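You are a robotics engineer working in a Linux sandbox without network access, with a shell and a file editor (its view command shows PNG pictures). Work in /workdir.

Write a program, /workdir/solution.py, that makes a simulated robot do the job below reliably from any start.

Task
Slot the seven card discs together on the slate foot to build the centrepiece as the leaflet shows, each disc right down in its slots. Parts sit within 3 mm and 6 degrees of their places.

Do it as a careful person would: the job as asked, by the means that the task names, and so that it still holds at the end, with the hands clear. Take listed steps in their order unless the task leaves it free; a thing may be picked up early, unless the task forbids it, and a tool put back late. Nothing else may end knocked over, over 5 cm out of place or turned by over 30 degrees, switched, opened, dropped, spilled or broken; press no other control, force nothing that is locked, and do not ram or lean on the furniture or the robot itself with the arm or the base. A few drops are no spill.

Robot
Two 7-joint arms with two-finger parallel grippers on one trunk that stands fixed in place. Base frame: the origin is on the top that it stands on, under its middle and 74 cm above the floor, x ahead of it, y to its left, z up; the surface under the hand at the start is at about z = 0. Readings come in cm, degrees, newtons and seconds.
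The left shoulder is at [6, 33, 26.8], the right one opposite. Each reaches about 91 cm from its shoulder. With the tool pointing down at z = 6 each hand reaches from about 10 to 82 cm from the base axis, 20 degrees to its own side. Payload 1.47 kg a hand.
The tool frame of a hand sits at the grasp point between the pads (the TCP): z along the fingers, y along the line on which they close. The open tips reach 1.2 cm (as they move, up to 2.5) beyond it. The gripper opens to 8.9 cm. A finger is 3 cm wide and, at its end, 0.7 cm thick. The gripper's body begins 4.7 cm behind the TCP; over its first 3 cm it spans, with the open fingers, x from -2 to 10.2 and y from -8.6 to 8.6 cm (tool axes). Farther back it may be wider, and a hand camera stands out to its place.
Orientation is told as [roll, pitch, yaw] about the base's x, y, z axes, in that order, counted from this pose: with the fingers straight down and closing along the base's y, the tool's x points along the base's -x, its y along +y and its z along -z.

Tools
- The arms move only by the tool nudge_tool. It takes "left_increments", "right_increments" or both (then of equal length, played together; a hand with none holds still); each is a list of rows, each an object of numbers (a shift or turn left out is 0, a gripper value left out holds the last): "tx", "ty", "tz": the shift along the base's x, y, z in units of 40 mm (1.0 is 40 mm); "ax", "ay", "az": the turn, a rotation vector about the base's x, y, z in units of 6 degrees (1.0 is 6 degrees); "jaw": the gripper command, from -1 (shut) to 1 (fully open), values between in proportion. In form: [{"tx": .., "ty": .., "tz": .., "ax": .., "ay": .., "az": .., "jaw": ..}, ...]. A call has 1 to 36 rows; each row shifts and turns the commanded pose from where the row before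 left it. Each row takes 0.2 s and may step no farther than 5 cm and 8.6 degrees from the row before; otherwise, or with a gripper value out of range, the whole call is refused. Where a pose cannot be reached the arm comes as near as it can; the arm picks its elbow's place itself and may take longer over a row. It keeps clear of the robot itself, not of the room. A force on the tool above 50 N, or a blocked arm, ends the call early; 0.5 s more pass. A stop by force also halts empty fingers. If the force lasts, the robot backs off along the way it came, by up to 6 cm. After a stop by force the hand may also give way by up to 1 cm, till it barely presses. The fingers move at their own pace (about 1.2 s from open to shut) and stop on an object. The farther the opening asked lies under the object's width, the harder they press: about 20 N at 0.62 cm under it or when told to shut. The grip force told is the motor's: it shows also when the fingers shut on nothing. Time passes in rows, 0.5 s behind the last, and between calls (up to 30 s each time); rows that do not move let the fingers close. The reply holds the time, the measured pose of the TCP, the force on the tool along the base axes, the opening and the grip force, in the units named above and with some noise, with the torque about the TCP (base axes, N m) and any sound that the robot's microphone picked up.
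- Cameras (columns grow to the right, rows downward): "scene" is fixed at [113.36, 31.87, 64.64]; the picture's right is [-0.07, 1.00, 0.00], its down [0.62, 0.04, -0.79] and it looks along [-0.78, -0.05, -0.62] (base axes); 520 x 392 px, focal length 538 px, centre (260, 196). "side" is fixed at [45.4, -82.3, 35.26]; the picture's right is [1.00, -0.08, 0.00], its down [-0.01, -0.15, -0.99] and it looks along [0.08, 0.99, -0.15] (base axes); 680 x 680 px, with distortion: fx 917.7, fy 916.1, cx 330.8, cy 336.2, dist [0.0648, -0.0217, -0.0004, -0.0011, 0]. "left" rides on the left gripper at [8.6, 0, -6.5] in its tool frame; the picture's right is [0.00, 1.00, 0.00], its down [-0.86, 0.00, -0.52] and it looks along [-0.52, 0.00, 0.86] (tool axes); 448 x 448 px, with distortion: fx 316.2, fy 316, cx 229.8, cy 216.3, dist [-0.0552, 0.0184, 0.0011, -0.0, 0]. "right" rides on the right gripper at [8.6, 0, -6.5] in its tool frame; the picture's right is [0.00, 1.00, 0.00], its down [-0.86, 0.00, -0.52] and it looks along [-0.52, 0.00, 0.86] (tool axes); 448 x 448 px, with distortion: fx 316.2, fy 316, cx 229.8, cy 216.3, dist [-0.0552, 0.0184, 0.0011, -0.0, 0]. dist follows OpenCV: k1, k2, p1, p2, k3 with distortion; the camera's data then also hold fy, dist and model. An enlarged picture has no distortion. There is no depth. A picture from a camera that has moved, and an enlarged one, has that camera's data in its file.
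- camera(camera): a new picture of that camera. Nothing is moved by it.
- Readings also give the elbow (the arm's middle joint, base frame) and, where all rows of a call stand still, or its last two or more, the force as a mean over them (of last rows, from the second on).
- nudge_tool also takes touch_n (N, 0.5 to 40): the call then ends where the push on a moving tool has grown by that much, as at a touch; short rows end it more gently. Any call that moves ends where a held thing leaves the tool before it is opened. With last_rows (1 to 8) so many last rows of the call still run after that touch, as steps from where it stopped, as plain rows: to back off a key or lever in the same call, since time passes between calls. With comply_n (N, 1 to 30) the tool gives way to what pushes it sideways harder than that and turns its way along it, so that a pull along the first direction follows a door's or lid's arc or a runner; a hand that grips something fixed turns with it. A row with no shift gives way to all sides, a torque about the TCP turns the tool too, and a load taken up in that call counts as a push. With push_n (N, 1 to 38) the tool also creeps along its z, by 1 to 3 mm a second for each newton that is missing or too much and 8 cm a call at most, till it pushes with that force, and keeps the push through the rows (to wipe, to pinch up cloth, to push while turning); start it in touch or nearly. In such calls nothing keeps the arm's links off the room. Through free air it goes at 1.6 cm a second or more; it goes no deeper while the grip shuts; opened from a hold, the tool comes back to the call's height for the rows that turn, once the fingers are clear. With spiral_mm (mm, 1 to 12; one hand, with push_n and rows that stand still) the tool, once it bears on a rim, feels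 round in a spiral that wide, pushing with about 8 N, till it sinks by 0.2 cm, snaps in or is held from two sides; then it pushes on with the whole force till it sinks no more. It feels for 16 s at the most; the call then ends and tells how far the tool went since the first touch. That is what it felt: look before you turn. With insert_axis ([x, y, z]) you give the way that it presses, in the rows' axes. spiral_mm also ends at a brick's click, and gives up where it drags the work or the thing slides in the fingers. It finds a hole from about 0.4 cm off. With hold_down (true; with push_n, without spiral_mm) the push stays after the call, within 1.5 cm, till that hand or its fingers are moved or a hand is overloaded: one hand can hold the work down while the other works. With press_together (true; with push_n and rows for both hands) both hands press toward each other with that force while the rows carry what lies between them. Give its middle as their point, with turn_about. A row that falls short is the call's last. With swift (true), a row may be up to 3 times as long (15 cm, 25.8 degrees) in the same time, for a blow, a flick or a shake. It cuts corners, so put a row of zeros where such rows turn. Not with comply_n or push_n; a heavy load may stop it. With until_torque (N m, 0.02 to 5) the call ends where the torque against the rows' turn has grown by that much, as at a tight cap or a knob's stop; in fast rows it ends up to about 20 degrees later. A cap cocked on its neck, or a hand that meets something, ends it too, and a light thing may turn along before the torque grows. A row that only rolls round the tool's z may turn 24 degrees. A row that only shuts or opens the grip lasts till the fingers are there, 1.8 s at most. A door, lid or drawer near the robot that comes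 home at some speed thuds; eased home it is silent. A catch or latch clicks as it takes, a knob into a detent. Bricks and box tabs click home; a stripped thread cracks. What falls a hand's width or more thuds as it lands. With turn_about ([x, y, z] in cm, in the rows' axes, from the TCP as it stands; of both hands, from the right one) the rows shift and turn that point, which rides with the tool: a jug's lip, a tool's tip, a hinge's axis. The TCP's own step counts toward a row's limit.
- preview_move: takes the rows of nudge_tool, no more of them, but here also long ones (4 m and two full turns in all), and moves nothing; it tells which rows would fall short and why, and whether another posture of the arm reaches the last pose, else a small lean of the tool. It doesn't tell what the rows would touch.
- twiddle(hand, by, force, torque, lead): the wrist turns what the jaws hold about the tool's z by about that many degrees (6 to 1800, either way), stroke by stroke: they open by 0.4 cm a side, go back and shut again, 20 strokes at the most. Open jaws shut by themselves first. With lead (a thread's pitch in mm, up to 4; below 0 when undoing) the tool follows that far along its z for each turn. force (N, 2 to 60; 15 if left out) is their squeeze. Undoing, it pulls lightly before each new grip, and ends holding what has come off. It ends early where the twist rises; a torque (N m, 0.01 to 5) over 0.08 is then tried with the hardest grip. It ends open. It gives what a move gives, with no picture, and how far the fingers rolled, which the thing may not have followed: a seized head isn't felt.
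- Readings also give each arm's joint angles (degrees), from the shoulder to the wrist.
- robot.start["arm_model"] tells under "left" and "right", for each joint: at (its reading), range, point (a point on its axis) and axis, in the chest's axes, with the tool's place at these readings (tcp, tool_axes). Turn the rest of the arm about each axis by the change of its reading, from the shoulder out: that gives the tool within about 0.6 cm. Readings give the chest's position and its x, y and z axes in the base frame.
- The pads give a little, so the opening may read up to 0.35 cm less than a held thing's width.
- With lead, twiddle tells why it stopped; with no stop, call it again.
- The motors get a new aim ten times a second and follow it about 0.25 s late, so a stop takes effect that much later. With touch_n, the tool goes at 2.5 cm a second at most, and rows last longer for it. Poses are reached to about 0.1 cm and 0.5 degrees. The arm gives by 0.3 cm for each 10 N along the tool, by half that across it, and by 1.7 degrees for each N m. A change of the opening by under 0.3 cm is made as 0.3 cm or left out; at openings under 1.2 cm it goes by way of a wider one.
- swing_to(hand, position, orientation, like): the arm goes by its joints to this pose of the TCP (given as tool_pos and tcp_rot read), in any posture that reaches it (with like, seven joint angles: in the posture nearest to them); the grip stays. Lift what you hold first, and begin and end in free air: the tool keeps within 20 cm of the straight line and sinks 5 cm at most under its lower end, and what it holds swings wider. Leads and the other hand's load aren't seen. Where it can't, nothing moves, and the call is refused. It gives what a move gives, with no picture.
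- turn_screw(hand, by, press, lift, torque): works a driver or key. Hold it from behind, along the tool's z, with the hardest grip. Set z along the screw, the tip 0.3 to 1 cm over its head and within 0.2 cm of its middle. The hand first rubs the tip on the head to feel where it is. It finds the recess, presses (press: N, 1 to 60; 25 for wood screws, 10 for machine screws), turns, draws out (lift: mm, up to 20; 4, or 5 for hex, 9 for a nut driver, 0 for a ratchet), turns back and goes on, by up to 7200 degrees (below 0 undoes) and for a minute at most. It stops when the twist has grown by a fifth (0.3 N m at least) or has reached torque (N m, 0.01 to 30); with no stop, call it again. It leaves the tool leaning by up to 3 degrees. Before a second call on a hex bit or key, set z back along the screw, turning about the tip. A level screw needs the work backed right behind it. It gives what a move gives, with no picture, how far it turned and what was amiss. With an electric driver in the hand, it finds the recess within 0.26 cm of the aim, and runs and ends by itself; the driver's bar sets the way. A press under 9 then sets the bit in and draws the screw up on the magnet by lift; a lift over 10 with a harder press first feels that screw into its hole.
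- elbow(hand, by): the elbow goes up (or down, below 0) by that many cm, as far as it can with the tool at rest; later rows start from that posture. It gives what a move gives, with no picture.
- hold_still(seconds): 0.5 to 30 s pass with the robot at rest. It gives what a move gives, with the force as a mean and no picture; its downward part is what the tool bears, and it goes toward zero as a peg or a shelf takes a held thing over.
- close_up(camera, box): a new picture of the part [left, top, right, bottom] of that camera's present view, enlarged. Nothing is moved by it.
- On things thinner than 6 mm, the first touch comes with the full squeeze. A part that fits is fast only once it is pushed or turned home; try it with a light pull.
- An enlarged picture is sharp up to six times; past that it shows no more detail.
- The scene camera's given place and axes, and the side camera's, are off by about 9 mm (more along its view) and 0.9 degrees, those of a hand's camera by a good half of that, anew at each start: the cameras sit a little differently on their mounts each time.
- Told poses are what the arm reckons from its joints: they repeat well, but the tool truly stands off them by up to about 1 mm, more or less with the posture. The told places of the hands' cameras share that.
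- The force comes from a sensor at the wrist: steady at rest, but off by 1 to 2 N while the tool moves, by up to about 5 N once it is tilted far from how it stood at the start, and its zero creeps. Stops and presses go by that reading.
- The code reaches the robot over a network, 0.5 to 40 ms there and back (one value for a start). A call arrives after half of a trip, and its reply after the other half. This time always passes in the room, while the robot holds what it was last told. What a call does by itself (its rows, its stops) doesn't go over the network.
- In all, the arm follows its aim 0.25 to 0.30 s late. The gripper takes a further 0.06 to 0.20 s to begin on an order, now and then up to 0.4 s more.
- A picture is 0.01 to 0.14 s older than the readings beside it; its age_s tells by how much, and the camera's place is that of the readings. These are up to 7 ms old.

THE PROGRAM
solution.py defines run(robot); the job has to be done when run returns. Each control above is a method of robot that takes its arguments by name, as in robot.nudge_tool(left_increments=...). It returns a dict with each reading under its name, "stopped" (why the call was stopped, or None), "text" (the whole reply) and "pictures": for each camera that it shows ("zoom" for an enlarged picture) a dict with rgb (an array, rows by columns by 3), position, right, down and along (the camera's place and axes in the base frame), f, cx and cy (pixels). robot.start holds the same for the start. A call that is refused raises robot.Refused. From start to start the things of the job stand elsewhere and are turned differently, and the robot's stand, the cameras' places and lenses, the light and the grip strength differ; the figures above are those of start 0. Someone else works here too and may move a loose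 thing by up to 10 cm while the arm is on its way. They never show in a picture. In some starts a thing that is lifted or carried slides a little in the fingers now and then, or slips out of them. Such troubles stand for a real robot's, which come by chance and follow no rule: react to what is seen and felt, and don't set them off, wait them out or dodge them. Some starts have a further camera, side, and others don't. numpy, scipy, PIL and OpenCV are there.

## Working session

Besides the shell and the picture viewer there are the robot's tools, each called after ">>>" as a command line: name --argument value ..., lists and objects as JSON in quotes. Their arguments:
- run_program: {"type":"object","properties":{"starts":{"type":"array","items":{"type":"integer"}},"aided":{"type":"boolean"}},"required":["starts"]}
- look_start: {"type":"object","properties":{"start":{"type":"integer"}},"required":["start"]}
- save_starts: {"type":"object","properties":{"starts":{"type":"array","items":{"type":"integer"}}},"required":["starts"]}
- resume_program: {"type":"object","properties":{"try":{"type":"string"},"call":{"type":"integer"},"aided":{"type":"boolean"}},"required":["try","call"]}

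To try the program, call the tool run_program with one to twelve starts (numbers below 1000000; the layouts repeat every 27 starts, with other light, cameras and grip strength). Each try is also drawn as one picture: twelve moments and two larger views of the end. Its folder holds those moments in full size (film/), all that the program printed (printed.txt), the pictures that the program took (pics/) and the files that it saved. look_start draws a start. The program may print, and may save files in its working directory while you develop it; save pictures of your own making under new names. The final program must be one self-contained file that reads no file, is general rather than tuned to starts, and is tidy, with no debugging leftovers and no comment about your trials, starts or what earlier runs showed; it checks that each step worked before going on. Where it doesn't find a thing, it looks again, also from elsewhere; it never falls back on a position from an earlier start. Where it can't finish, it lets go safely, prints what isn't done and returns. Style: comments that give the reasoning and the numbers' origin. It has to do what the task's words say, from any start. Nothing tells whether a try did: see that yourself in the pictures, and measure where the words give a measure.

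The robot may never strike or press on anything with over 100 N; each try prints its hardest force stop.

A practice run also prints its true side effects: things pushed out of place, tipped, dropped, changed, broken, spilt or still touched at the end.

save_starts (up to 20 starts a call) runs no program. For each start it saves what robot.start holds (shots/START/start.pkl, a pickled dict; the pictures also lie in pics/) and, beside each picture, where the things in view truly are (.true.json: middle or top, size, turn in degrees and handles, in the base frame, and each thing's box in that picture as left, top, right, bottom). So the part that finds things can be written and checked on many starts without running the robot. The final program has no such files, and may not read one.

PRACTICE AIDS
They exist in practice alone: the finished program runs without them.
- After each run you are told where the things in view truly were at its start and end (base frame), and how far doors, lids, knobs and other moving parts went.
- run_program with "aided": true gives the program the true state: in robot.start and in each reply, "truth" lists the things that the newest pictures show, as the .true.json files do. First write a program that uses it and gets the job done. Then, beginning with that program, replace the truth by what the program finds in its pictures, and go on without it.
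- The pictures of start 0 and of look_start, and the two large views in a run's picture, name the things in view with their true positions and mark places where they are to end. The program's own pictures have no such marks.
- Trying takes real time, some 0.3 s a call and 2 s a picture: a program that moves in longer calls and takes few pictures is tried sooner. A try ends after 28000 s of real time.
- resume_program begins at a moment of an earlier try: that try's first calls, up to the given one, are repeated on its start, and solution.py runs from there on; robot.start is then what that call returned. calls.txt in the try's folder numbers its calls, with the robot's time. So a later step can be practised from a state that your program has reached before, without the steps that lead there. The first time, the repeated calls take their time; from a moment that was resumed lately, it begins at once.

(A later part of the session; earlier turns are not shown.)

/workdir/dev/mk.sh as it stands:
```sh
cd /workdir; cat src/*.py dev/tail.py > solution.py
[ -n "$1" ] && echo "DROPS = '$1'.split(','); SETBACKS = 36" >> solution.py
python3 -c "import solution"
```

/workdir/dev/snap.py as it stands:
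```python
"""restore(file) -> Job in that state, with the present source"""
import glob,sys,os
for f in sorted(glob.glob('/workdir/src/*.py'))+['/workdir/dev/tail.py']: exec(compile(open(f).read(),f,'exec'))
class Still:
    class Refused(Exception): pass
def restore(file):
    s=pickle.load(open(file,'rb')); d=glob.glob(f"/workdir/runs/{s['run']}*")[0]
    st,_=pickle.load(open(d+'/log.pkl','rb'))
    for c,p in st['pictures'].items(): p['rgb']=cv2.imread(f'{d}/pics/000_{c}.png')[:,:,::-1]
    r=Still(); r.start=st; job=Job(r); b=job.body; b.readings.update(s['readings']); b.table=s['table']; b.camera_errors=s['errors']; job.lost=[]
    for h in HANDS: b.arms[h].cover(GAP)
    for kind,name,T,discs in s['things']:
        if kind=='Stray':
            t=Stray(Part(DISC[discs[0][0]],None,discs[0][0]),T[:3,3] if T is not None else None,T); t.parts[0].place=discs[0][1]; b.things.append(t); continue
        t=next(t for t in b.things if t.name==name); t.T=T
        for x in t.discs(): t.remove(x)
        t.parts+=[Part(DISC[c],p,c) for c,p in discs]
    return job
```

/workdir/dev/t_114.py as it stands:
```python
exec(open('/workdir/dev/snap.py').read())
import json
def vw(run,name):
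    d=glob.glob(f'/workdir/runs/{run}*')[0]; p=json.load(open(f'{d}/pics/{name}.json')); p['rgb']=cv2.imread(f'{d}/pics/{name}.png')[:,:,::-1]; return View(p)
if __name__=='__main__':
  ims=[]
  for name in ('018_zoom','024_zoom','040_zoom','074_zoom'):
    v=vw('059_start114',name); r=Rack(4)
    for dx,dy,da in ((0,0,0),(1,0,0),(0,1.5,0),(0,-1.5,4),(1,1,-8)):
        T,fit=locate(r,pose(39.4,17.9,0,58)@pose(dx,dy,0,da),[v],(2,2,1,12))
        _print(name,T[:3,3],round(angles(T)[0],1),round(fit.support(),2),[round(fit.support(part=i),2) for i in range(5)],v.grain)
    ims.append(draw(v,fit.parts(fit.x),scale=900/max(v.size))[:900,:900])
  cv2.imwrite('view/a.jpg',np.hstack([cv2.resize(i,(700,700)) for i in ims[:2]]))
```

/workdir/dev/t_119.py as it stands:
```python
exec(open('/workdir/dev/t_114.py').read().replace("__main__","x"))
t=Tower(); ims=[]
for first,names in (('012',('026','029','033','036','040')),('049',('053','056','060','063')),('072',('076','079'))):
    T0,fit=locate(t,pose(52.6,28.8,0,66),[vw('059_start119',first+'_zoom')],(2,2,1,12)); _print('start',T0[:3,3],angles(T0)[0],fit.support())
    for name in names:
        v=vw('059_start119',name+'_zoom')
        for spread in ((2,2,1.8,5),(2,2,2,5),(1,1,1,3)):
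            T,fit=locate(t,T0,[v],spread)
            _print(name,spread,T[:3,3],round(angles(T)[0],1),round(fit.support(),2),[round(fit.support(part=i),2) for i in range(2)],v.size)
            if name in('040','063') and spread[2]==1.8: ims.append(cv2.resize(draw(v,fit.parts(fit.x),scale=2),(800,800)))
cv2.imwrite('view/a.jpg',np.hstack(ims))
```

```bash
cd /workdir; sed -i 's/\.parts(/.layout(/g' src/*.py dev/tail.py dev/t_114.py dev/t_119.py; grep -n "Fit(" src/*.py | cut -c1-190; python3 dev/t_119.py | grep "2, 5" ; python3 dev/t_114.py | awk 'NR%5==0'; sh dev/mk.sh
```

```text
src/h_measure.py:26:        return Fit(views, lambda x: thing.laid_out(T @ pose(*x)), spread, others, x)
src/h_measure.py:39:    fit = Fit(views, lambda x: [(plate, T @ twist(x))], spread, others)
src/h_measure.py:49:    tallies = np.array([Fit(views, lambda x: [(plate, T @ pose(spin=spin + x[0]))], [2], others).refine([4]).tally()
src/h_measure.py:92:        fit = Fit([view], lambda x: [(plate, T @ pose(y=x[0]))], [0.15]).search().refine()
src/h_measure.py:106:        fit = Fit([view], lambda x, start=start: [(BLANK, start @ pose(x[0], 0, x[1]))], (0.9, 0.9), others).search().refine()
src/h_measure.py:114:        fit = Fit([view], lambda x, spin=spin: [(hold.disc.plate, T @ pose(x[0], 0, x[1], spin=spin + x[2]))],
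src/j_job.py:269:            fit = Fit([view], lambda x: thing.laid_out(T @ twist(x)), (0.3, 0.3, 0.5, 2, 2, 2), screens).refine()
026 (2, 2, 2, 5) [52.9  28.42  0.47] 66.0 0.87 [0.77, 0.96] [448 448]
029 (2, 2, 2, 5) [53.14 28.6   0.46] 66.0 0.95 [0.95, 0.95] [448 448]
033 (2, 2, 2, 5) [53.   28.96  0.45] 66.1 0.95 [0.95, 0.95] [448 448]
036 (2, 2, 2, 5) [52.81 29.19  0.43] 66.1 0.82 [0.79, 0.85] [448 448]
040 (2, 2, 2, 5) [52.54 29.16  0.49] 66.1 0.89 [0.85, 0.94] [448 448]
053 (2, 2, 2, 5) [52.9  28.44  0.46] 66.0 0.86 [0.76, 0.97] [448 448]
056 (2, 2, 2, 5) [53.16 28.61  0.49] 66.0 0.95 [0.96, 0.95] [448 448]
060 (2, 2, 2, 5) [53.02 28.95  0.44] 66.1 0.94 [0.94, 0.94] [448 448]
063 (2, 2, 2, 5) [52.76 29.18  0.46] 66.1 0.84 [0.83, 0.86] [448 448]
076 (2, 2, 2, 5) [52.9  28.41  0.48] 66.0 0.98 [1.0, 0.97] [448 448]
079 (2, 2, 2, 5) [53.14 28.63  0.48] 66.0 0.98 [1.0, 0.96] [448 448]
018_zoom [40.33 18.08 -1.92] 58.1 0.84 [0.77, 0.86, 0.8, 0.87, 0.91] 0.6589162349700928
024_zoom [39.31 16.74  0.34] 57.9 0.85 [0.82, 0.94, 0.83, 0.82, 0.84] 0.5078160762786865
040_zoom [38.93 16.86  0.29] 57.8 0.84 [0.96, 0.9, 0.9, 0.69, 0.76] 0.6997007131576538
074_zoom [39.79 18.49  0.33] 58.0 0.8 [0.47, 0.84, 0.86, 0.88, 0.93] 0.5666970014572144
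```

>>> run_program --starts '[136,137,138,139,140,141,142,143,144,145,146,147]'

```text
start 136: the program ran to its end; ended at 592 s after 385 calls; force stops 0; side effects: none; picture: runs/061_start136/film.png
truly, at the start (base frame, cm): slate foot middle [20.8, -27.2, 2.8], turned -69.0 degrees; slotted disc middle [1.1, -18.0, 4.2], turned -50.0 degrees; slotted disc middle [35.8, -31.1, 4.2], turned -26.0 degrees; slotted disc middle [5.3, -14.5, 4.2], turned -50.0 degrees; slotted disc middle [31.0, -41.0, 4.2], turned -26.0 degrees; slotted disc middle [-3.1, -21.6, 4.2], turned -50.0 degrees; slotted disc middle [33.4, -36.1, 4.2], turned -26.0 degrees; slotted disc middle [9.5, -10.9, 4.2], turned -50.0 degrees; leaflet middle [43.9, -9.0, 13.3], turned -34.0 degrees; disc rack middle [33.5, -36.1, 0.8], turned -26.0 degrees; window handle middle [34.3, -90.0, 28.7], turned to 0.0 degrees (shut 0.0, open 90.0)
truly, at the end (base frame, cm): slate foot middle [20.8, -27.2, 2.8], turned -69.0 degrees; slotted disc middle [20.2, -25.3, 5.6], turned -159.0 degrees; slotted disc middle [21.5, -29.1, 5.6], turned -159.0 degrees; slotted disc middle [22.7, -26.5, 9.2], turned -70.0 degrees; slotted disc middle [18.9, -27.9, 9.2], turned -70.0 degrees; slotted disc middle [21.5, -29.1, 12.8], turned -160.0 degrees; slotted disc middle [20.1, -25.3, 12.8], turned -160.0 degrees; slotted disc middle [20.8, -27.2, 16.8], turned -70.0 degrees; disc rack middle [33.6, -36.0, 0.8], turned -26.0 degrees; leaflet middle [43.9, -9.0, 13.3], turned -34.0 degrees; window handle middle [34.3, -90.0, 28.7], turned to 0.0 degrees (shut 0.0, open 90.0); disc rack middle [3.4, -16.2, 0.8], turned -50.0 degrees
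truly, parts that move: window handle turns from 0 (shut) to 90 (open) degrees: 0 at the start, 0 to 0 on the way, 0 at the end
DONE 591.8
calls 385 cpu 95

start 137: the program ran to its end; ended at 3520 s after 2406 calls; force stops 0; side effects: cp pink2 on the floor; picture: runs/061_start137/film.png
truly, at the start (base frame, cm): slate foot middle [42.2, 27.1, 2.8], turned 25.0 degrees; slotted disc middle [34.0, 1.3, 4.2], turned 17.0 degrees; slotted disc middle [56.5, 36.3, 4.2], turned 47.0 degrees; slotted disc middle [32.4, 6.6, 4.2], turned 17.0 degrees; slotted disc middle [64.5, 28.8, 4.2], turned 47.0 degrees; slotted disc middle [35.6, -3.9, 4.2], turned 17.0 degrees; slotted disc middle [60.5, 32.6, 4.2], turned 47.0 degrees; slotted disc middle [30.7, 11.8, 4.2], turned 17.0 degrees; leaflet middle [35.7, 49.7, 13.3], turned 48.0 degrees; disc rack middle [33.3, 4.0, 0.8], turned 17.0 degrees
truly, at the end (base frame, cm): slate foot middle [42.2, 27.1, 2.8], turned 25.0 degrees; slotted disc middle [34.0, 1.3, 4.2], turned 17.0 degrees; slotted disc middle [-6.5, -165.3, -70.0], turned 82.0 degrees; slotted disc middle [32.4, 6.6, 4.2], turned 17.0 degrees; slotted disc middle [64.5, 28.8, 4.2], turned 47.0 degrees; slotted disc middle [35.6, -3.9, 4.2], turned 17.0 degrees; slotted disc middle [60.4, 32.6, 4.2], turned 47.0 degrees; slotted disc middle [30.7, 11.8, 4.2], turned 17.0 degrees; leaflet middle [35.7, 49.7, 13.3], turned 48.0 degrees; disc rack middle [60.5, 32.7, 0.8], turned 47.0 degrees
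found
DEV at call 1102 1634.4
Setback: the loose pink disc was not found
DEV at call 1138 1684.4
Setback: the loose pink disc was not found
DEV at call 1176 1743.0
Setback: the loose pink disc was not found
DEV at call 1216 1804.7
Setback: the loose pink disc was not found
DEV at call 1255 1860.9
Setback: the loose pink disc was not found
DEV at call 1292 1911.3
Setback: the loose pink disc was not found
DEV at call 1328 1967.6
Setback: the loose pink disc was not found
DEV at call 1363 2017.0
Setback: the loose pink disc was not found
DEV at call 1401 2075.0
Setback: the loose pink disc was not found
DEV at call 1438 2127.6
Setback: the loose pink disc was not found
DEV at call 1475 2185.0
Setback: the loose pink disc was not found
DEV at call 1513 2240.8
Setback: the loose pink disc was not found
DEV at call 1549 2296.8
Setback: the loose pink disc was not found
DEV at call 1600 2379.8
Setback: the loose pink disc was not found
DEV at call 1636 2431.6
Setback: the loose pink disc was not found
DEV at call 1673 2483.3
Setback: the loose pink disc was not found
DEV at call 1709 2533.5
Setback: the loose pink disc was not found
DEV at call 1746 2588.6
Setback: the loose pink disc was not found
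DEV at call 1783 2639.6
Setback: the loose pink disc was not found
DEV at call 1819 2688.2
Setback: the loose pink disc was not found
DEV at call 1854 2737.9
Setback: the loose pink disc was not found
DEV at call 1890 2787.3
Setback: the loose pink disc was not found
DEV at call 1927 2839.0
Setback: the loose pink disc was not found
DEV at call 1964 2892.3
Setback: the loose pink disc was not found
DEV at call 2000 2943.8
Setback: the loose pink disc was not found
DEV at call 2037 2996.7
Setback: the loose pink disc was not found
DEV at call 2077 3053.9
Setback: the loose pink disc was not found
DEV at call 2114 3106.7
Setback: the loose pink disc was not found
DEV at call 2151 3157.9
Setback: the loose pink disc was not found
DEV at call 2187 3210.0
Setback: the loose pink disc was not found
DEV at call 2223 3260.0
Setback: the loose pink disc was not found
DEV at call 2260 3311.9
Setback: the loose pink disc was not found
DEV at call 2296 3360.0
Setback: the loose pink disc was not found
DEV at call 2333 3415.4
Setback: the loose pink disc was not found
DEV at call 2370 3469.4
Setback: the loose pink disc was not found
DEV at call 2406 3519.7
Not done: these discs were not seen to be down in their slots: pink, pink, grey, grey, green, green, gold
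calls 2406 cpu 803

start 138: the program ran to its end; ended at 466 s after 328 calls; force stops 0; side effects: none; picture: runs/061_start138/film.png
truly, at the start (base frame, cm): slate foot middle [45.7, 20.3, 2.8], turned 30.0 degrees; slotted disc middle [29.8, 9.4, 4.2], turned 65.0 degrees; slotted disc middle [61.6, 34.2, 4.2], turned 27.0 degrees; slotted disc middle [24.8, 11.7, 4.2], turned 65.0 degrees; slotted disc middle [66.5, 24.4, 4.2], turned 27.0 degrees; slotted disc middle [34.8, 7.0, 4.2], turned 65.0 degrees; slotted disc middle [64.0, 29.3, 4.2], turned 27.0 degrees; slotted disc middle [19.9, 14.0, 4.2], turned 65.0 degrees; leaflet middle [34.6, 47.2, 13.3], turned 46.0 degrees; disc rack middle [27.4, 10.6, 0.8], turned 65.0 degrees; disc rack middle [64.1, 29.4, 0.8], turned 27.0 degrees
truly, at the end (base frame, cm): slate foot middle [45.7, 20.3, 2.8], turned 30.0 degrees; slotted disc middle [47.4, 21.3, 5.6], turned 120.0 degrees; slotted disc middle [44.0, 19.3, 5.6], turned -60.0 degrees; slotted disc middle [46.7, 18.5, 9.2], turned 30.0 degrees; slotted disc middle [44.7, 22.0, 9.2], turned 30.0 degrees; slotted disc middle [44.0, 19.3, 12.8], turned 120.0 degrees; slotted disc middle [47.5, 21.3, 12.8], turned -60.0 degrees; slotted disc middle [45.7, 20.3, 16.8], turned 30.0 degrees; disc rack middle [64.1, 29.4, 0.8], turned 27.0 degrees; leaflet middle [34.6, 47.2, 13.3], turned 46.0 degrees; disc rack middle [27.4, 10.6, 0.8], turned 65.0 degrees
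DONE 465.5
calls 328 cpu 72

start 139: the program ran to its end; ended at 501 s after 342 calls; force stops 0; side effects: none; picture: runs/061_start139/film.png
truly, at the start (base frame, cm): slate foot middle [47.9, 22.4, 2.8], turned 16.0 degrees; slotted disc middle [37.3, 10.7, 4.2], turned 54.0 degrees; slotted disc middle [51.5, 41.9, 4.2], turned 33.0 degrees; slotted disc middle [32.9, 13.9, 4.2], turned 54.0 degrees; slotted disc middle [57.5, 32.7, 4.2], turned 33.0 degrees; slotted disc middle [41.8, 7.4, 4.2], turned 54.0 degrees; slotted disc middle [54.5, 37.3, 4.2], turned 33.0 degrees; slotted disc middle [28.5, 17.2, 4.2], turned 54.0 degrees; leaflet middle [33.2, 47.5, 13.3], turned 37.0 degrees; disc rack middle [35.2, 12.4, 0.8], turned 54.0 degrees; disc rack middle [54.6, 37.3, 0.8], turned 33.0 degrees
truly, at the end (base frame, cm): slate foot middle [48.0, 22.4, 2.8], turned 16.0 degrees; slotted disc middle [46.0, 21.8, 5.6], turned 106.0 degrees; slotted disc middle [49.9, 22.9, 5.6], turned -74.0 degrees; slotted disc middle [48.5, 20.4, 9.2], turned 16.0 degrees; slotted disc middle [47.4, 24.2, 9.2], turned 16.0 degrees; slotted disc middle [46.0, 21.7, 12.8], turned -74.0 degrees; slotted disc middle [49.8, 22.9, 12.8], turned -74.0 degrees; slotted disc middle [47.9, 22.3, 16.8], turned 16.0 degrees; leaflet middle [33.2, 47.5, 13.3], turned 37.0 degrees; disc rack middle [54.6, 37.3, 0.8], turned 33.0 degrees; disc rack middle [35.1, 12.4, 0.8], turned 54.0 degrees
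DONE 500.6
calls 342 cpu 75

start 140: the program ran to its end; ended at 474 s after 312 calls; force stops 0; side effects: none; picture: runs/061_start140/film.png
truly, at the start (base frame, cm): slate foot middle [45.8, 28.0, 2.8], turned 71.0 degrees; slotted disc middle [37.0, 11.9, 4.2], turned 42.0 degrees; slotted disc middle [62.4, 41.7, 4.2], turned 75.0 degrees; slotted disc middle [33.3, 16.0, 4.2], turned 42.0 degrees; slotted disc middle [73.0, 38.8, 4.2], turned 75.0 degrees; slotted disc middle [40.6, 7.8, 4.2], turned 42.0 degrees; slotted disc middle [67.7, 40.2, 4.2], turned 75.0 degrees; slotted disc middle [29.7, 20.1, 4.2], turned 42.0 degrees; leaflet middle [32.7, 48.9, 13.3], turned 45.0 degrees; disc rack middle [35.3, 14.0, 0.8], turned 42.0 degrees; disc rack middle [67.7, 40.3, 0.8], turned 75.0 degrees
truly, at the end (base frame, cm): slate foot middle [45.8, 28.0, 2.8], turned 71.0 degrees; slotted disc middle [45.2, 26.1, 5.6], turned -19.0 degrees; slotted disc middle [46.4, 29.9, 5.6], turned -19.0 degrees; slotted disc middle [47.7, 27.4, 9.2], turned 71.0 degrees; slotted disc middle [43.9, 28.6, 9.2], turned 71.0 degrees; slotted disc middle [46.4, 29.9, 12.8], turned -18.0 degrees; slotted disc middle [45.1, 26.1, 12.8], turned -19.0 degrees; slotted disc middle [45.8, 28.0, 16.8], turned 72.0 degrees; disc rack middle [35.3, 14.0, 0.8], turned 42.0 degrees; leaflet middle [32.7, 48.9, 13.3], turned 45.0 degrees; disc rack middle [67.7, 40.3, 0.8], turned 75.0 degrees
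truly, parts that move: window handle turns from 0 (shut) to 90 (open) degrees: 0 at the start, 0 to 0 on the way, 0 at the end
DONE 473.9
calls 312 cpu 82

start 141: the program ran to its end; ended at 447 s after 300 calls; force stops 0; side effects: none; picture: runs/061_start141/film.png
truly, at the start (base frame, cm): slate foot middle [48.0, 34.8, 2.8], turned 21.0 degrees; slotted disc middle [41.7, 16.3, 4.2], turned 58.0 degrees; slotted disc middle [55.6, 47.6, 4.2], turned 41.0 degrees; slotted disc middle [37.0, 19.2, 4.2], turned 58.0 degrees; slotted disc middle [62.8, 39.3, 4.2], turned 41.0 degrees; slotted disc middle [46.4, 13.4, 4.2], turned 58.0 degrees; slotted disc middle [59.2, 43.4, 4.2], turned 41.0 degrees; slotted disc middle [32.4, 22.1, 4.2], turned 58.0 degrees; leaflet middle [37.0, 61.4, 13.3], turned 41.0 degrees; disc rack middle [59.3, 43.5, 0.8], turned 41.0 degrees; disc rack middle [39.4, 17.9, 0.8], turned 58.0 degrees
truly, at the end (base frame, cm): slate foot middle [48.1, 34.8, 2.8], turned 21.0 degrees; slotted disc middle [49.9, 35.5, 5.6], turned -69.0 degrees; slotted disc middle [46.2, 34.0, 5.6], turned -69.0 degrees; slotted disc middle [48.8, 32.9, 9.2], turned 21.0 degrees; slotted disc middle [47.3, 36.6, 9.2], turned 21.0 degrees; slotted disc middle [49.9, 35.5, 12.8], turned 111.0 degrees; slotted disc middle [46.2, 34.0, 12.8], turned -69.0 degrees; slotted disc middle [48.1, 34.8, 16.8], turned 21.0 degrees; disc rack middle [39.4, 17.9, 0.8], turned 58.0 degrees; disc rack middle [59.3, 43.5, 0.8], turned 41.0 degrees; leaflet middle [37.0, 61.4, 13.3], turned 41.0 degrees
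DONE 447.4
calls 300 cpu 65

start 142: the program ran to its end; ended at 553 s after 398 calls; force stops 0; side effects: none; picture: runs/061_start142/film.png
truly, at the start (base frame, cm): slate foot middle [13.9, 1.9, 2.8], turned -74.0 degrees; slotted disc middle [23.1, 15.4, 4.2], turned -86.0 degrees; slotted disc middle [20.6, -16.3, 4.2], turned -84.0 degrees; slotted disc middle [28.6, 15.8, 4.2], turned -86.0 degrees; slotted disc middle [9.7, -17.5, 4.2], turned -84.0 degrees; slotted disc middle [17.7, 15.0, 4.2], turned -86.0 degrees; slotted disc middle [15.1, -16.9, 4.2], turned -84.0 degrees; slotted disc middle [34.1, 16.2, 4.2], turned -86.0 degrees; leaflet middle [51.7, 4.6, 13.3], turned -90.0 degrees; disc rack middle [25.9, 15.5, 0.8], turned -86.0 degrees; disc rack middle [15.2, -17.0, 0.8], turned -84.0 degrees
truly, at the end (base frame, cm): slate foot middle [13.9, 1.9, 2.8], turned -74.0 degrees; slotted disc middle [13.4, 3.8, 5.6], turned 16.0 degrees; slotted disc middle [14.5, 0.0, 5.6], turned 16.0 degrees; slotted disc middle [15.8, 2.5, 9.2], turned -74.0 degrees; slotted disc middle [12.0, 1.4, 9.2], turned 106.0 degrees; slotted disc middle [14.4, 0.0, 12.8], turned 16.0 degrees; slotted disc middle [13.4, 3.9, 12.8], turned 16.0 degrees; slotted disc middle [13.9, 1.9, 16.8], turned -74.0 degrees; disc rack middle [25.9, 15.5, 0.8], turned -86.0 degrees; disc rack middle [15.2, -17.0, 0.8], turned -83.0 degrees; leaflet middle [51.7, 4.6, 13.3], turned -90.0 degrees
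Setback: the grey disc has moved
DEV at call 162 240.5
Setback: the left hand cannot take the grey disc as planned
DEV at call 201 287.5
DONE 552.9
calls 398 cpu 87

start 143: the program ran to its end; ended at 739 s after 493 calls; force stops 0; side effects: none; picture: runs/061_start143/film.png
truly, at the start (base frame, cm): slate foot middle [46.7, 24.3, 2.8], turned 48.0 degrees; slotted disc middle [37.6, 7.5, 4.2], turned 66.0 degrees; slotted disc middle [60.0, 31.0, 4.2], turned 80.0 degrees; slotted disc middle [32.6, 9.8, 4.2], turned 66.0 degrees; slotted disc middle [70.8, 29.0, 4.2], turned 80.0 degrees; slotted disc middle [42.6, 5.2, 4.2], turned 66.0 degrees; slotted disc middle [65.4, 30.0, 4.2], turned 80.0 degrees; slotted disc middle [27.6, 12.0, 4.2], turned 66.0 degrees; leaflet middle [31.8, 52.5, 13.3], turned 25.0 degrees; disc rack middle [35.2, 8.7, 0.8], turned 66.0 degrees; disc rack middle [65.5, 30.1, 0.8], turned 80.0 degrees
truly, at the end (base frame, cm): slate foot middle [46.7, 24.3, 2.8], turned 48.0 degrees; slotted disc middle [45.4, 22.8, 5.6], turned 138.0 degrees; slotted disc middle [48.1, 25.8, 5.6], turned -42.0 degrees; slotted disc middle [48.3, 22.9, 9.2], turned -132.0 degrees; slotted disc middle [45.3, 25.6, 9.2], turned 48.0 degrees; slotted disc middle [48.1, 25.8, 12.8], turned 138.0 degrees; slotted disc middle [45.4, 22.8, 12.8], turned -42.0 degrees; slotted disc middle [46.8, 24.3, 16.8], turned 48.0 degrees; leaflet middle [31.8, 52.5, 13.3], turned 25.0 degrees; disc rack middle [35.2, 8.7, 0.8], turned 66.0 degrees; disc rack middle [65.5, 30.1, 0.8], turned 80.0 degrees
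truly, parts that move: window handle turns from 0 (shut) to 90 (open) degrees: 0 at the start, 0 to 0 on the way, 0 at the end
Setback: a gold disc has slipped out of the fingers
DEV at call 308 445.2
Setback: a gold disc had to be shifted
DEV at call 336 499.5
Setback: a gold disc has slipped out of the fingers
DEV at call 372 547.1
Setback: a gold disc has slipped out of the fingers
DEV at call 406 596.5
DONE 738.9
calls 493 cpu 115

start 144: the program ran to its end; ended at 501 s after 344 calls; force stops 0; side effects: none; picture: runs/061_start144/film.png
truly, at the start (base frame, cm): slate foot middle [44.0, 27.2, 2.8], turned 32.0 degrees; slotted disc middle [39.1, 10.3, 4.2], turned 44.0 degrees; slotted disc middle [53.7, 42.0, 4.2], turned 31.0 degrees; slotted disc middle [35.3, 14.2, 4.2], turned 44.0 degrees; slotted disc middle [59.3, 32.5, 4.2], turned 31.0 degrees; slotted disc middle [43.0, 6.3, 4.2], turned 44.0 degrees; slotted disc middle [56.5, 37.3, 4.2], turned 31.0 degrees; slotted disc middle [31.5, 18.2, 4.2], turned 44.0 degrees; leaflet middle [35.4, 55.0, 13.3], turned 39.0 degrees; disc rack middle [37.3, 12.3, 0.8], turned 44.0 degrees; disc rack middle [56.6, 37.3, 0.8], turned 31.0 degrees
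truly, at the end (base frame, cm): slate foot middle [44.0, 27.2, 2.8], turned 32.0 degrees; slotted disc middle [42.3, 26.2, 5.6], turned 122.0 degrees; slotted disc middle [45.7, 28.3, 5.6], turned -58.0 degrees; slotted disc middle [42.9, 29.0, 9.2], turned 32.0 degrees; slotted disc middle [45.0, 25.6, 9.2], turned 32.0 degrees; slotted disc middle [42.3, 26.2, 12.8], turned -58.0 degrees; slotted disc middle [45.7, 28.3, 12.8], turned -58.0 degrees; slotted disc middle [44.0, 27.3, 16.8], turned 32.0 degrees; leaflet middle [35.4, 55.0, 13.3], turned 39.0 degrees; disc rack middle [56.6, 37.3, 0.8], turned 31.0 degrees; disc rack middle [37.2, 12.4, 0.8], turned 44.0 degrees
DONE 500.9
calls 344 cpu 78

start 145: the program ran to its end; ended at 503 s after 348 calls; force stops 0; side effects: none; picture: runs/061_start145/film.png
truly, at the start (base frame, cm): slate foot middle [50.9, 25.0, 2.8], turned 66.0 degrees; slotted disc middle [32.9, 11.8, 4.2], turned 44.0 degrees; slotted disc middle [65.6, 48.4, 4.2], turned 19.0 degrees; slotted disc middle [29.1, 15.8, 4.2], turned 44.0 degrees; slotted disc middle [69.1, 38.0, 4.2], turned 19.0 degrees; slotted disc middle [36.7, 7.8, 4.2], turned 44.0 degrees; slotted disc middle [67.4, 43.2, 4.2], turned 19.0 degrees; slotted disc middle [25.3, 19.7, 4.2], turned 44.0 degrees; leaflet middle [40.4, 53.5, 13.3], turned 54.0 degrees; disc rack middle [31.1, 13.9, 0.8], turned 44.0 degrees; disc rack middle [67.5, 43.2, 0.8], turned 19.0 degrees
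truly, at the end (base frame, cm): slate foot middle [50.9, 25.0, 2.8], turned 66.0 degrees; slotted disc middle [50.2, 23.2, 5.6], turned -24.0 degrees; slotted disc middle [51.7, 26.9, 5.6], turned -24.0 degrees; slotted disc middle [49.1, 25.8, 9.2], turned 67.0 degrees; slotted disc middle [52.8, 24.2, 9.2], turned 67.0 degrees; slotted disc middle [51.7, 26.8, 12.8], turned -23.0 degrees; slotted disc middle [50.2, 23.2, 12.8], turned -23.0 degrees; slotted disc middle [51.0, 25.0, 16.8], turned 67.0 degrees; disc rack middle [67.4, 43.2, 0.8], turned 19.0 degrees; disc rack middle [31.1, 13.9, 0.8], turned 44.0 degrees; leaflet middle [40.4, 53.5, 13.3], turned 54.0 degrees
DONE 503.1
calls 348 cpu 75

start 146: the program ran to its end; ended at 507 s after 362 calls; force stops 0; side effects: none; picture: runs/061_start146/film.png
truly, at the start (base frame, cm): slate foot middle [52.6, 28.8, 2.8], turned 66.0 degrees; slotted disc middle [38.0, 16.9, 4.2], turned 23.0 degrees; slotted disc middle [62.4, 48.2, 4.2], turned 58.0 degrees; slotted disc middle [35.8, 21.9, 4.2], turned 23.0 degrees; slotted disc middle [71.6, 42.3, 4.2], turned 58.0 degrees; slotted disc middle [40.2, 11.8, 4.2], turned 23.0 degrees; slotted disc middle [67.0, 45.3, 4.2], turned 58.0 degrees; slotted disc middle [33.6, 26.9, 4.2], turned 23.0 degrees; leaflet middle [44.4, 57.1, 13.3], turned 33.0 degrees; disc rack middle [67.1, 45.4, 0.8], turned 58.0 degrees; disc rack middle [37.0, 19.4, 0.8], turned 23.0 degrees
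truly, at the end (base frame, cm): slate foot middle [52.6, 28.7, 2.8], turned 67.0 degrees; slotted disc middle [53.5, 30.6, 5.6], turned -23.0 degrees; slotted disc middle [51.9, 26.9, 5.6], turned -23.0 degrees; slotted disc middle [50.8, 29.5, 9.2], turned 66.0 degrees; slotted disc middle [54.5, 28.0, 9.2], turned 67.0 degrees; slotted disc middle [51.8, 26.9, 12.8], turned -23.0 degrees; slotted disc middle [53.4, 30.6, 12.8], turned -23.0 degrees; slotted disc middle [52.6, 28.7, 16.8], turned 67.0 degrees; disc rack middle [67.1, 45.4, 0.8], turned 58.0 degrees; disc rack middle [36.9, 19.5, 0.8], turned 23.0 degrees; leaflet middle [44.4, 57.1, 13.3], turned 33.0 degrees
Setback: the left hand cannot take the gold disc as planned
DEV at call 285 401.9
Setback: the rack for 4 is not where it was
DEV at call 309 432.4
DONE 507.1
calls 362 cpu 80

start 147: the program ran to its end; ended at 511 s after 343 calls; force stops 0; side effects: none; picture: runs/061_start147/film.png
truly, at the start (base frame, cm): slate foot middle [27.3, -34.2, 2.8], turned -7.0 degrees; slotted disc middle [10.1, -16.9, 4.2], turned -29.0 degrees; slotted disc middle [47.1, -41.6, 4.2], turned -40.0 degrees; slotted disc middle [12.7, -12.1, 4.2], turned -29.0 degrees; slotted disc middle [40.0, -50.1, 4.2], turned -40.0 degrees; slotted disc middle [7.4, -21.8, 4.2], turned -29.0 degrees; slotted disc middle [43.5, -45.9, 4.2], turned -40.0 degrees; slotted disc middle [15.4, -7.3, 4.2], turned -29.0 degrees; leaflet middle [51.3, -4.5, 13.3], turned -55.0 degrees; disc rack middle [43.6, -45.9, 0.8], turned -40.0 degrees
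truly, at the end (base frame, cm): slate foot middle [27.3, -34.2, 2.8], turned -7.0 degrees; slotted disc middle [25.3, -34.0, 5.6], turned 83.0 degrees; slotted disc middle [29.3, -34.5, 5.6], turned 83.0 degrees; slotted disc middle [27.5, -32.3, 9.2], turned -6.0 degrees; slotted disc middle [27.1, -36.2, 9.2], turned -7.0 degrees; slotted disc middle [25.3, -34.0, 12.8], turned -97.0 degrees; slotted disc middle [29.3, -34.5, 12.8], turned 84.0 degrees; slotted disc middle [27.3, -34.2, 16.8], turned -6.0 degrees; leaflet middle [51.3, -4.5, 13.3], turned -55.0 degrees; disc rack middle [43.6, -46.0, 0.8], turned -40.0 degrees; disc rack middle [11.5, -14.6, 0.8], turned -29.0 degrees
DONE 510.9
calls 343 cpu 76
```

```bash
cd /workdir; grep -v "locate\|trace\|card \[" runs/061_start137/full.txt | cut -c1-190 | sed -n 8,40p; cat dev/calls.py; echo; grep -v "locate\|trace\|card \[" runs/061_start143/full.txt | cut -c1-190 | sed -n '/===== gold/,$p' | head -80
```

```text
find rack for 3 0 1.06 0.52 [60. 32.] 48
   seen 0.71 [59.5 33. ] 48
   parts [0.7, 0.92, 0.93, 0.89]
===== pink 28.7
choose 19.4 rack for 3 left  tilt 0 route 4.0
calibration left [ 0.14 -0.    0.   -0.04  0.15 -0.06 -0.1   0.33  0.55  0.45  0.24  0.04] 0.02
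[9] measure [56.44 36.41  4.23] [47.  -1.8  0.1] support [0.93] 282 (array([-0.  , -0.01, -0.  ,  0.06, -1.84,  0.01]), 0.85)
[10] measure [56.44 36.42  4.25] [47.  -1.8  0. ] support [0.94, 1.0] 425 (array([ 0.01,  0.01,  0.02, -0.03,  0.02,  0.01]), 0.88)
Setback: a pink disc has slipped out of the fingers
DEV at call 50 77.3
seek (0, 0) 0.18 [56.66 36.26  5.21] [0.99 0.06 0.14]
   closer 0.14 [56.88 36.65  4.58] [ 0.98 -0.13 -0.17]
   closer 0.17 [58.93 35.23  6.63] [-0.56 -0.82 -0.06]
   spins [(-2, -53), (178, -58), (-101, -92), (79, -105)]
[14] stray [58.73 35.44  7.23] [144.3  -1.8  -2.2] support [0.34, 0.63] 541 (array([-0.58, -0.81, -0.04]), 0.51)
   closer 0.12 [58.56 34.86  5.08] [-0.51 -0.82 -0.26]
   spins [(176, -416), (-4, -431), (4, -436), (-176, -415)]
[16] stray [58.83 35.54  4.89] [ 136.5 -179.7  -24.2] support [0.29, 0.26, 0.2] 839 (array([-0.63, -0.66, -0.41]), 0.28)
   closer 0.04 [45.18 29.59  5.42] [ 0.54 -0.77  0.35]
seek (0, 0) 0.0 [45.65 -7.71  1.19] [0.41 0.23 0.89]
seek [ 0. 18.] 0.07 [57.04 62.46 12.03] [-0.08 -0.72  0.69]
   closer 0.05 [57.57 69.36  3.45] [ 0.98 -0.14  0.12]
seek [18.  0.] 0.0 [31.61 85.57  3.19] [-0.53 -0.8   0.27]
seek [  0. -18.] 0.0 [70.01  1.34  1.33] [0.4  0.13 0.91]
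seek [-18.  -0.] 0.0 [58.03 34.21  4.99] [ 0.87 -0.5  -0.06]
seek [ 0. 38.] 0.0 [73.06 67.39  2.01] [-0.06  0.56  0.83]
   STOPPED 89 swing_to stopped (left hand): the held thing left the tool; the commanded pose is now the measured one
   swing off 89 [ -6.  -2.  59.  93.   2.  88. -96.] [-22.  -1. -19.   1.   0.   0. -27.]
seek [-13.   -35.71] 0.0 [ 61.3  -27.71   0.78] [0.22 0.14 0.97]
seek [-32.91 -19.  ] 0.0 [81.93 81.04  0.41] [-0.18 -0.11  0.98]
   swing off 98 [ 18.   1. -17.  53.   0. 127. -59.] [ 29.   0. -30.   0.   1.   0.  -0.]
   swing off 99 [ 18.   1. -17.  53.   0. 127. -59.] [ 29.   0. -30.  -0.   1.   0.  -0.]
   swing off 100 [ 18.   1. -17.  53.   0. 127. -59.] [ 29.   0. -30.  -0.   1.   0.  -0.]
"""python3 dev/calls.py RUN from to"""
import sys,pickle,glob,numpy as np
np.set_printoptions(precision=2,suppress=True,linewidth=200,legacy='1.25')
st,L=pickle.load(open(glob.glob(f'/workdir/runs/{sys.argv[1]}*')[0]+'/log.pkl','rb'))
a,b=int(sys.argv[2]),int(sys.argv[3])
for i,(n,k,r) in enumerate(L,1):
    if not a<=i<=b: continue
    if isinstance(r,str): print(i,n,'REFUSED',r[:200]); continue
    h=k.get('hand') or ('left' if 'left_increments' in k else 'right' if 'right_increments' in k else k.get('camera'))
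    s=f"{i} {r.get('time')} {n} {h or ''} "
    if n=='swing_to': s+=f"-> {np.array(k['position'])} like {np.round(k['like'])} "
    if n=='nudge_tool':
        rows=k[h+'_increments']; s+=f"d{np.array([4*sum(x.get(c,0) for x in rows) for c in ('tx','ty','tz')])} jaw{rows[0].get('jaw','')} "[:60]
    if h in('left','right') and h+'_tool_pos' in r: s+=f"at {r[h+'_tool_pos']} {r[h+'_tcp_rot']} w{r[h+'_gripper_width']} g{r[h+'_grip_force']} F{r[h+'_ft_force']} "
    if n=='swing_to': s+=str(np.round(r[h+'_joint angles']))
    print(s,(r.get('stopped') or '')[:90], r.get('heard') or '')

===== gold 421.2
choose 17.1 rack for 4 right  tilt 15 route 8.2
[74] measure [27.6  12.06  4.21] [65.8 -1.8 -0.1] support [0.95] 198 (array([-0.  , -0.01,  0.  , -0.1 , -1.79, -0.02]), 0.85)
[75] measure [27.62 12.05  4.17] [65.8 -1.9  0. ] support [0.94, 0.85] 383 (array([-0.  , -0.02, -0.04,  0.11, -0.08, -0.01]), 0.87)
   STOPPED 308 nudge_tool stopped in row 2 (right hand): the held thing left the tool; the commanded pose is now the measured one
Setback: a gold disc has slipped out of the fingers
DEV at call 308 445.2
seek (0, 0) 0.78 [30.56 10.12  1.89] [ 0.08 -0.16  0.98]
   closer 1.61 [30.53  9.95  1.76] [ 0.11 -0.11  0.99]
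   closer 2.23 [30.57  9.93  1.95] [ 0.06 -0.06  1.  ]
   spins [(-154, 374), (-162, 246), (115, 198), (137, 209)]
[79] stray [30.68 10.03  1.74] [-174.1 -114.6   89.8] support [0.95, 0.8] 490 (array([ 0., -0.,  1.]), 0.89)
CHECK green [ 0.    0.02 -0.  ] [-0.08 -0.05  0.06] 0.93 0.76
CHECK green [ 0.    0.04 -0.02] [ 0.13 -0.13  0.25] 0.95 0.89
===== gold 470.3
shift 77.2 right press [31.67 12.45  5.15] tilt 6 [-2.59 -9.66  0.  ]
Setback: a gold disc had to be shifted
DEV at call 336 499.5
seek (0, 0) 0.61 [29.72  5.28  0.73] [-0.21 -0.21  0.95]
   closer 1.35 [29.57  5.2   0.85] [-0.2  -0.18  0.96]
   closer 1.97 [29.48  5.22  1.01] [-0.2  -0.18  0.96]
   spins [(-65, 403), (-59, 286), (5, 250), (19, 231)]
[85] stray [29.48  5.2   1.12] [155.4 -86.4  73.6] support [0.81, 0.9] 569 (array([-0.12, -0.26,  0.96]), 0.77)
CHECK green [0.   0.01 0.03] [-0.02  0.03  0.14] 0.91 0.84
CHECK green [-0.    0.03  0.02] [0.01 0.21 0.34] 0.92 0.82
===== gold 519.5
choose 137.0 loose gold disc right rim tilt 1 route 114.2
[88] measure [29.53  5.24  1.2 ] [156.1 -87.1  73.2] support [0.88] 283 (array([ 0.08,  0.06,  0.03,  0.17, -0.03,  0.39]), 0.75)
[89] measure [29.51  5.23  1.17] [156.1 -87.1  73.2] support [0.89, 0.96] 556 (array([-0.02, -0.03, -0.01,  0.01, -0.02, -0.04]), 0.83)
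   STOPPED 371 nudge_tool stopped in row 1 (right hand): the held thing left the tool; the commanded pose is now the measured one
Setback: a gold disc has slipped out of the fingers
DEV at call 372 547.1
seek (0, 0) 0.71 [29.35  5.22  1.18] [-0.18 -0.22  0.96]
   closer 1.53 [29.56  5.29  1.48] [-0.17 -0.19  0.97]
   closer 2.53 [29.44  5.27  1.26] [-0.19 -0.2   0.96]
   spins [(-68, 457), (-60, 278), (-75, 275), (-136, 246)]
[93] stray [29.44  5.18  1.11] [158.3 -87.9  73.3] support [0.83, 1.0] 551 (array([-0.11, -0.27,  0.96]), 0.9)
CHECK green [ 0.01  0.02 -0.03] [-0.08 -0.09  0.1 ] 0.93 0.77
CHECK green [-0.    0.03 -0.02] [ 0.13 -0.11  0.26] 0.95 0.89
===== gold 573.8
choose 140.6 loose gold disc right rim tilt 2 route 114.2
   swing off 393 [ 49.  -1.   9. 126.   0.  55. -10.] [-13.  -0.  13.   0.   0.   0.  -0.]
[96] measure [29.48  5.23  1.2 ] [156.1 -85.7  73.3] support [0.9] 283 (array([ 0.08,  0.07,  0.02, -0.62,  0.13, -0.04]), 0.79)
[97] measure [29.49  5.21  1.11] [156.  -85.4  73.6] support [0.91, 0.97] 552 (array([-0.04, -0.09,  0.01, -0.02,  0.17, -0.34]), 0.9)
   STOPPED 404 nudge_tool stopped in row 1 (right hand): the held thing left the tool; the commanded pose is now the measured one
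Setback: a gold disc has slipped out of the fingers
DEV at call 406 596.5
seek (0, 0) 0.78 [29.59  5.14  1.38] [-0.16 -0.15  0.97]
   closer 1.72 [29.56  5.11  1.13] [-0.14 -0.15  0.98]
   closer 2.74 [29.61  5.12  1.23] [-0.17 -0.17  0.97]
   spins [(-68, 457), (-61, 291), (-138, 245), (-159, 242)]
[101] stray [29.47  5.03  1.15] [153.6 -84.4  74.2] support [0.85, 0.99] 545 (array([-0.12, -0.24,  0.96]), 0.94)
CHECK green [ 0.    0.03 -0.01] [-0.12 -0.07  0.1 ] 0.93 0.76
CHECK green [-0.    0.03 -0.02] [ 0.12 -0.07  0.26] 0.94 0.88
===== gold 621.1
choose 136.0 loose gold disc right rim tilt 1 route 114.2
[104] measure [29.54  5.11  1.16] [156.  -86.9  73.6] support [0.95] 286 (array([ 0.1 , -0.02,  0.04,  0.62, -0.19,  0.63]), 0.89)
[105] measure [29.54  5.1   1.17] [156.2 -87.1  73.6] support [0.95, 0.99] 560 (array([-0.01,  0.  ,  0.  ,  0.05, -0.01,  0.01]), 0.93)
[106] in fingers [-0.02  0.04  1.03] [ 92.1  98.1 -74.8] support [1.0] 246 
   meeting 101.0 10 64.2 327 34
[107] in fingers [-0.03  0.03  1.02] [ 92.4  98.5 -74.7] support [0.98] 246 
   meeting 45.0 4 8.2 232 28
   in plane [0.43 0.   4.22] [0.95 0.95 0.95 0.11]
   in plane slots [0.43 0.   4.22] [ -0.  -34.1   0. ] [0.   0.   0.   0.   0.31 0.65 0.79 0.79 0.26 0.21 0.06]
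[108] in fingers [0.  0.  2.7] [-180.  -158.6    0. ] support [0.96] 101 
   in plane [0.13 0.   2.61] [0.84 0.84 0.84 0.07]
   in plane slots [0.13 0.   2.61] [-180.  -158.6    0. ] [0.02 0.   0.29 0.27 0.69 0.69 0.71 0.25 0.24 0.   0.  ]
   aimed [0.13 0.   2.61] 158.6
[111] in fingers [0.13 0.   2.61] [-180.  -158.6    0. ] support [0.97] 103 
   in plane [0.09 0.   2.62] [0.83 0.83 0.2  0.16]
   in plane slots [0.09 0.   2.62] [-180.  -158.7    0. ] [0.   0.   0.25 0.24 0.69 0.69 0.68 0.24 0.22 0.   0.  ]
   aimed [0.09 0.   2.62] 158.7
   lowered True [ 0.01  0.03 -0.06] [-0.4, -0.1, 1.7]
CHECK gold [-0.01 -0.04 -0.06] [ 0.04 -0.03  0.04] 0.96 0.77
DONE 738.9
All seven discs are down in their slots.
calls 493 cpu 115
```

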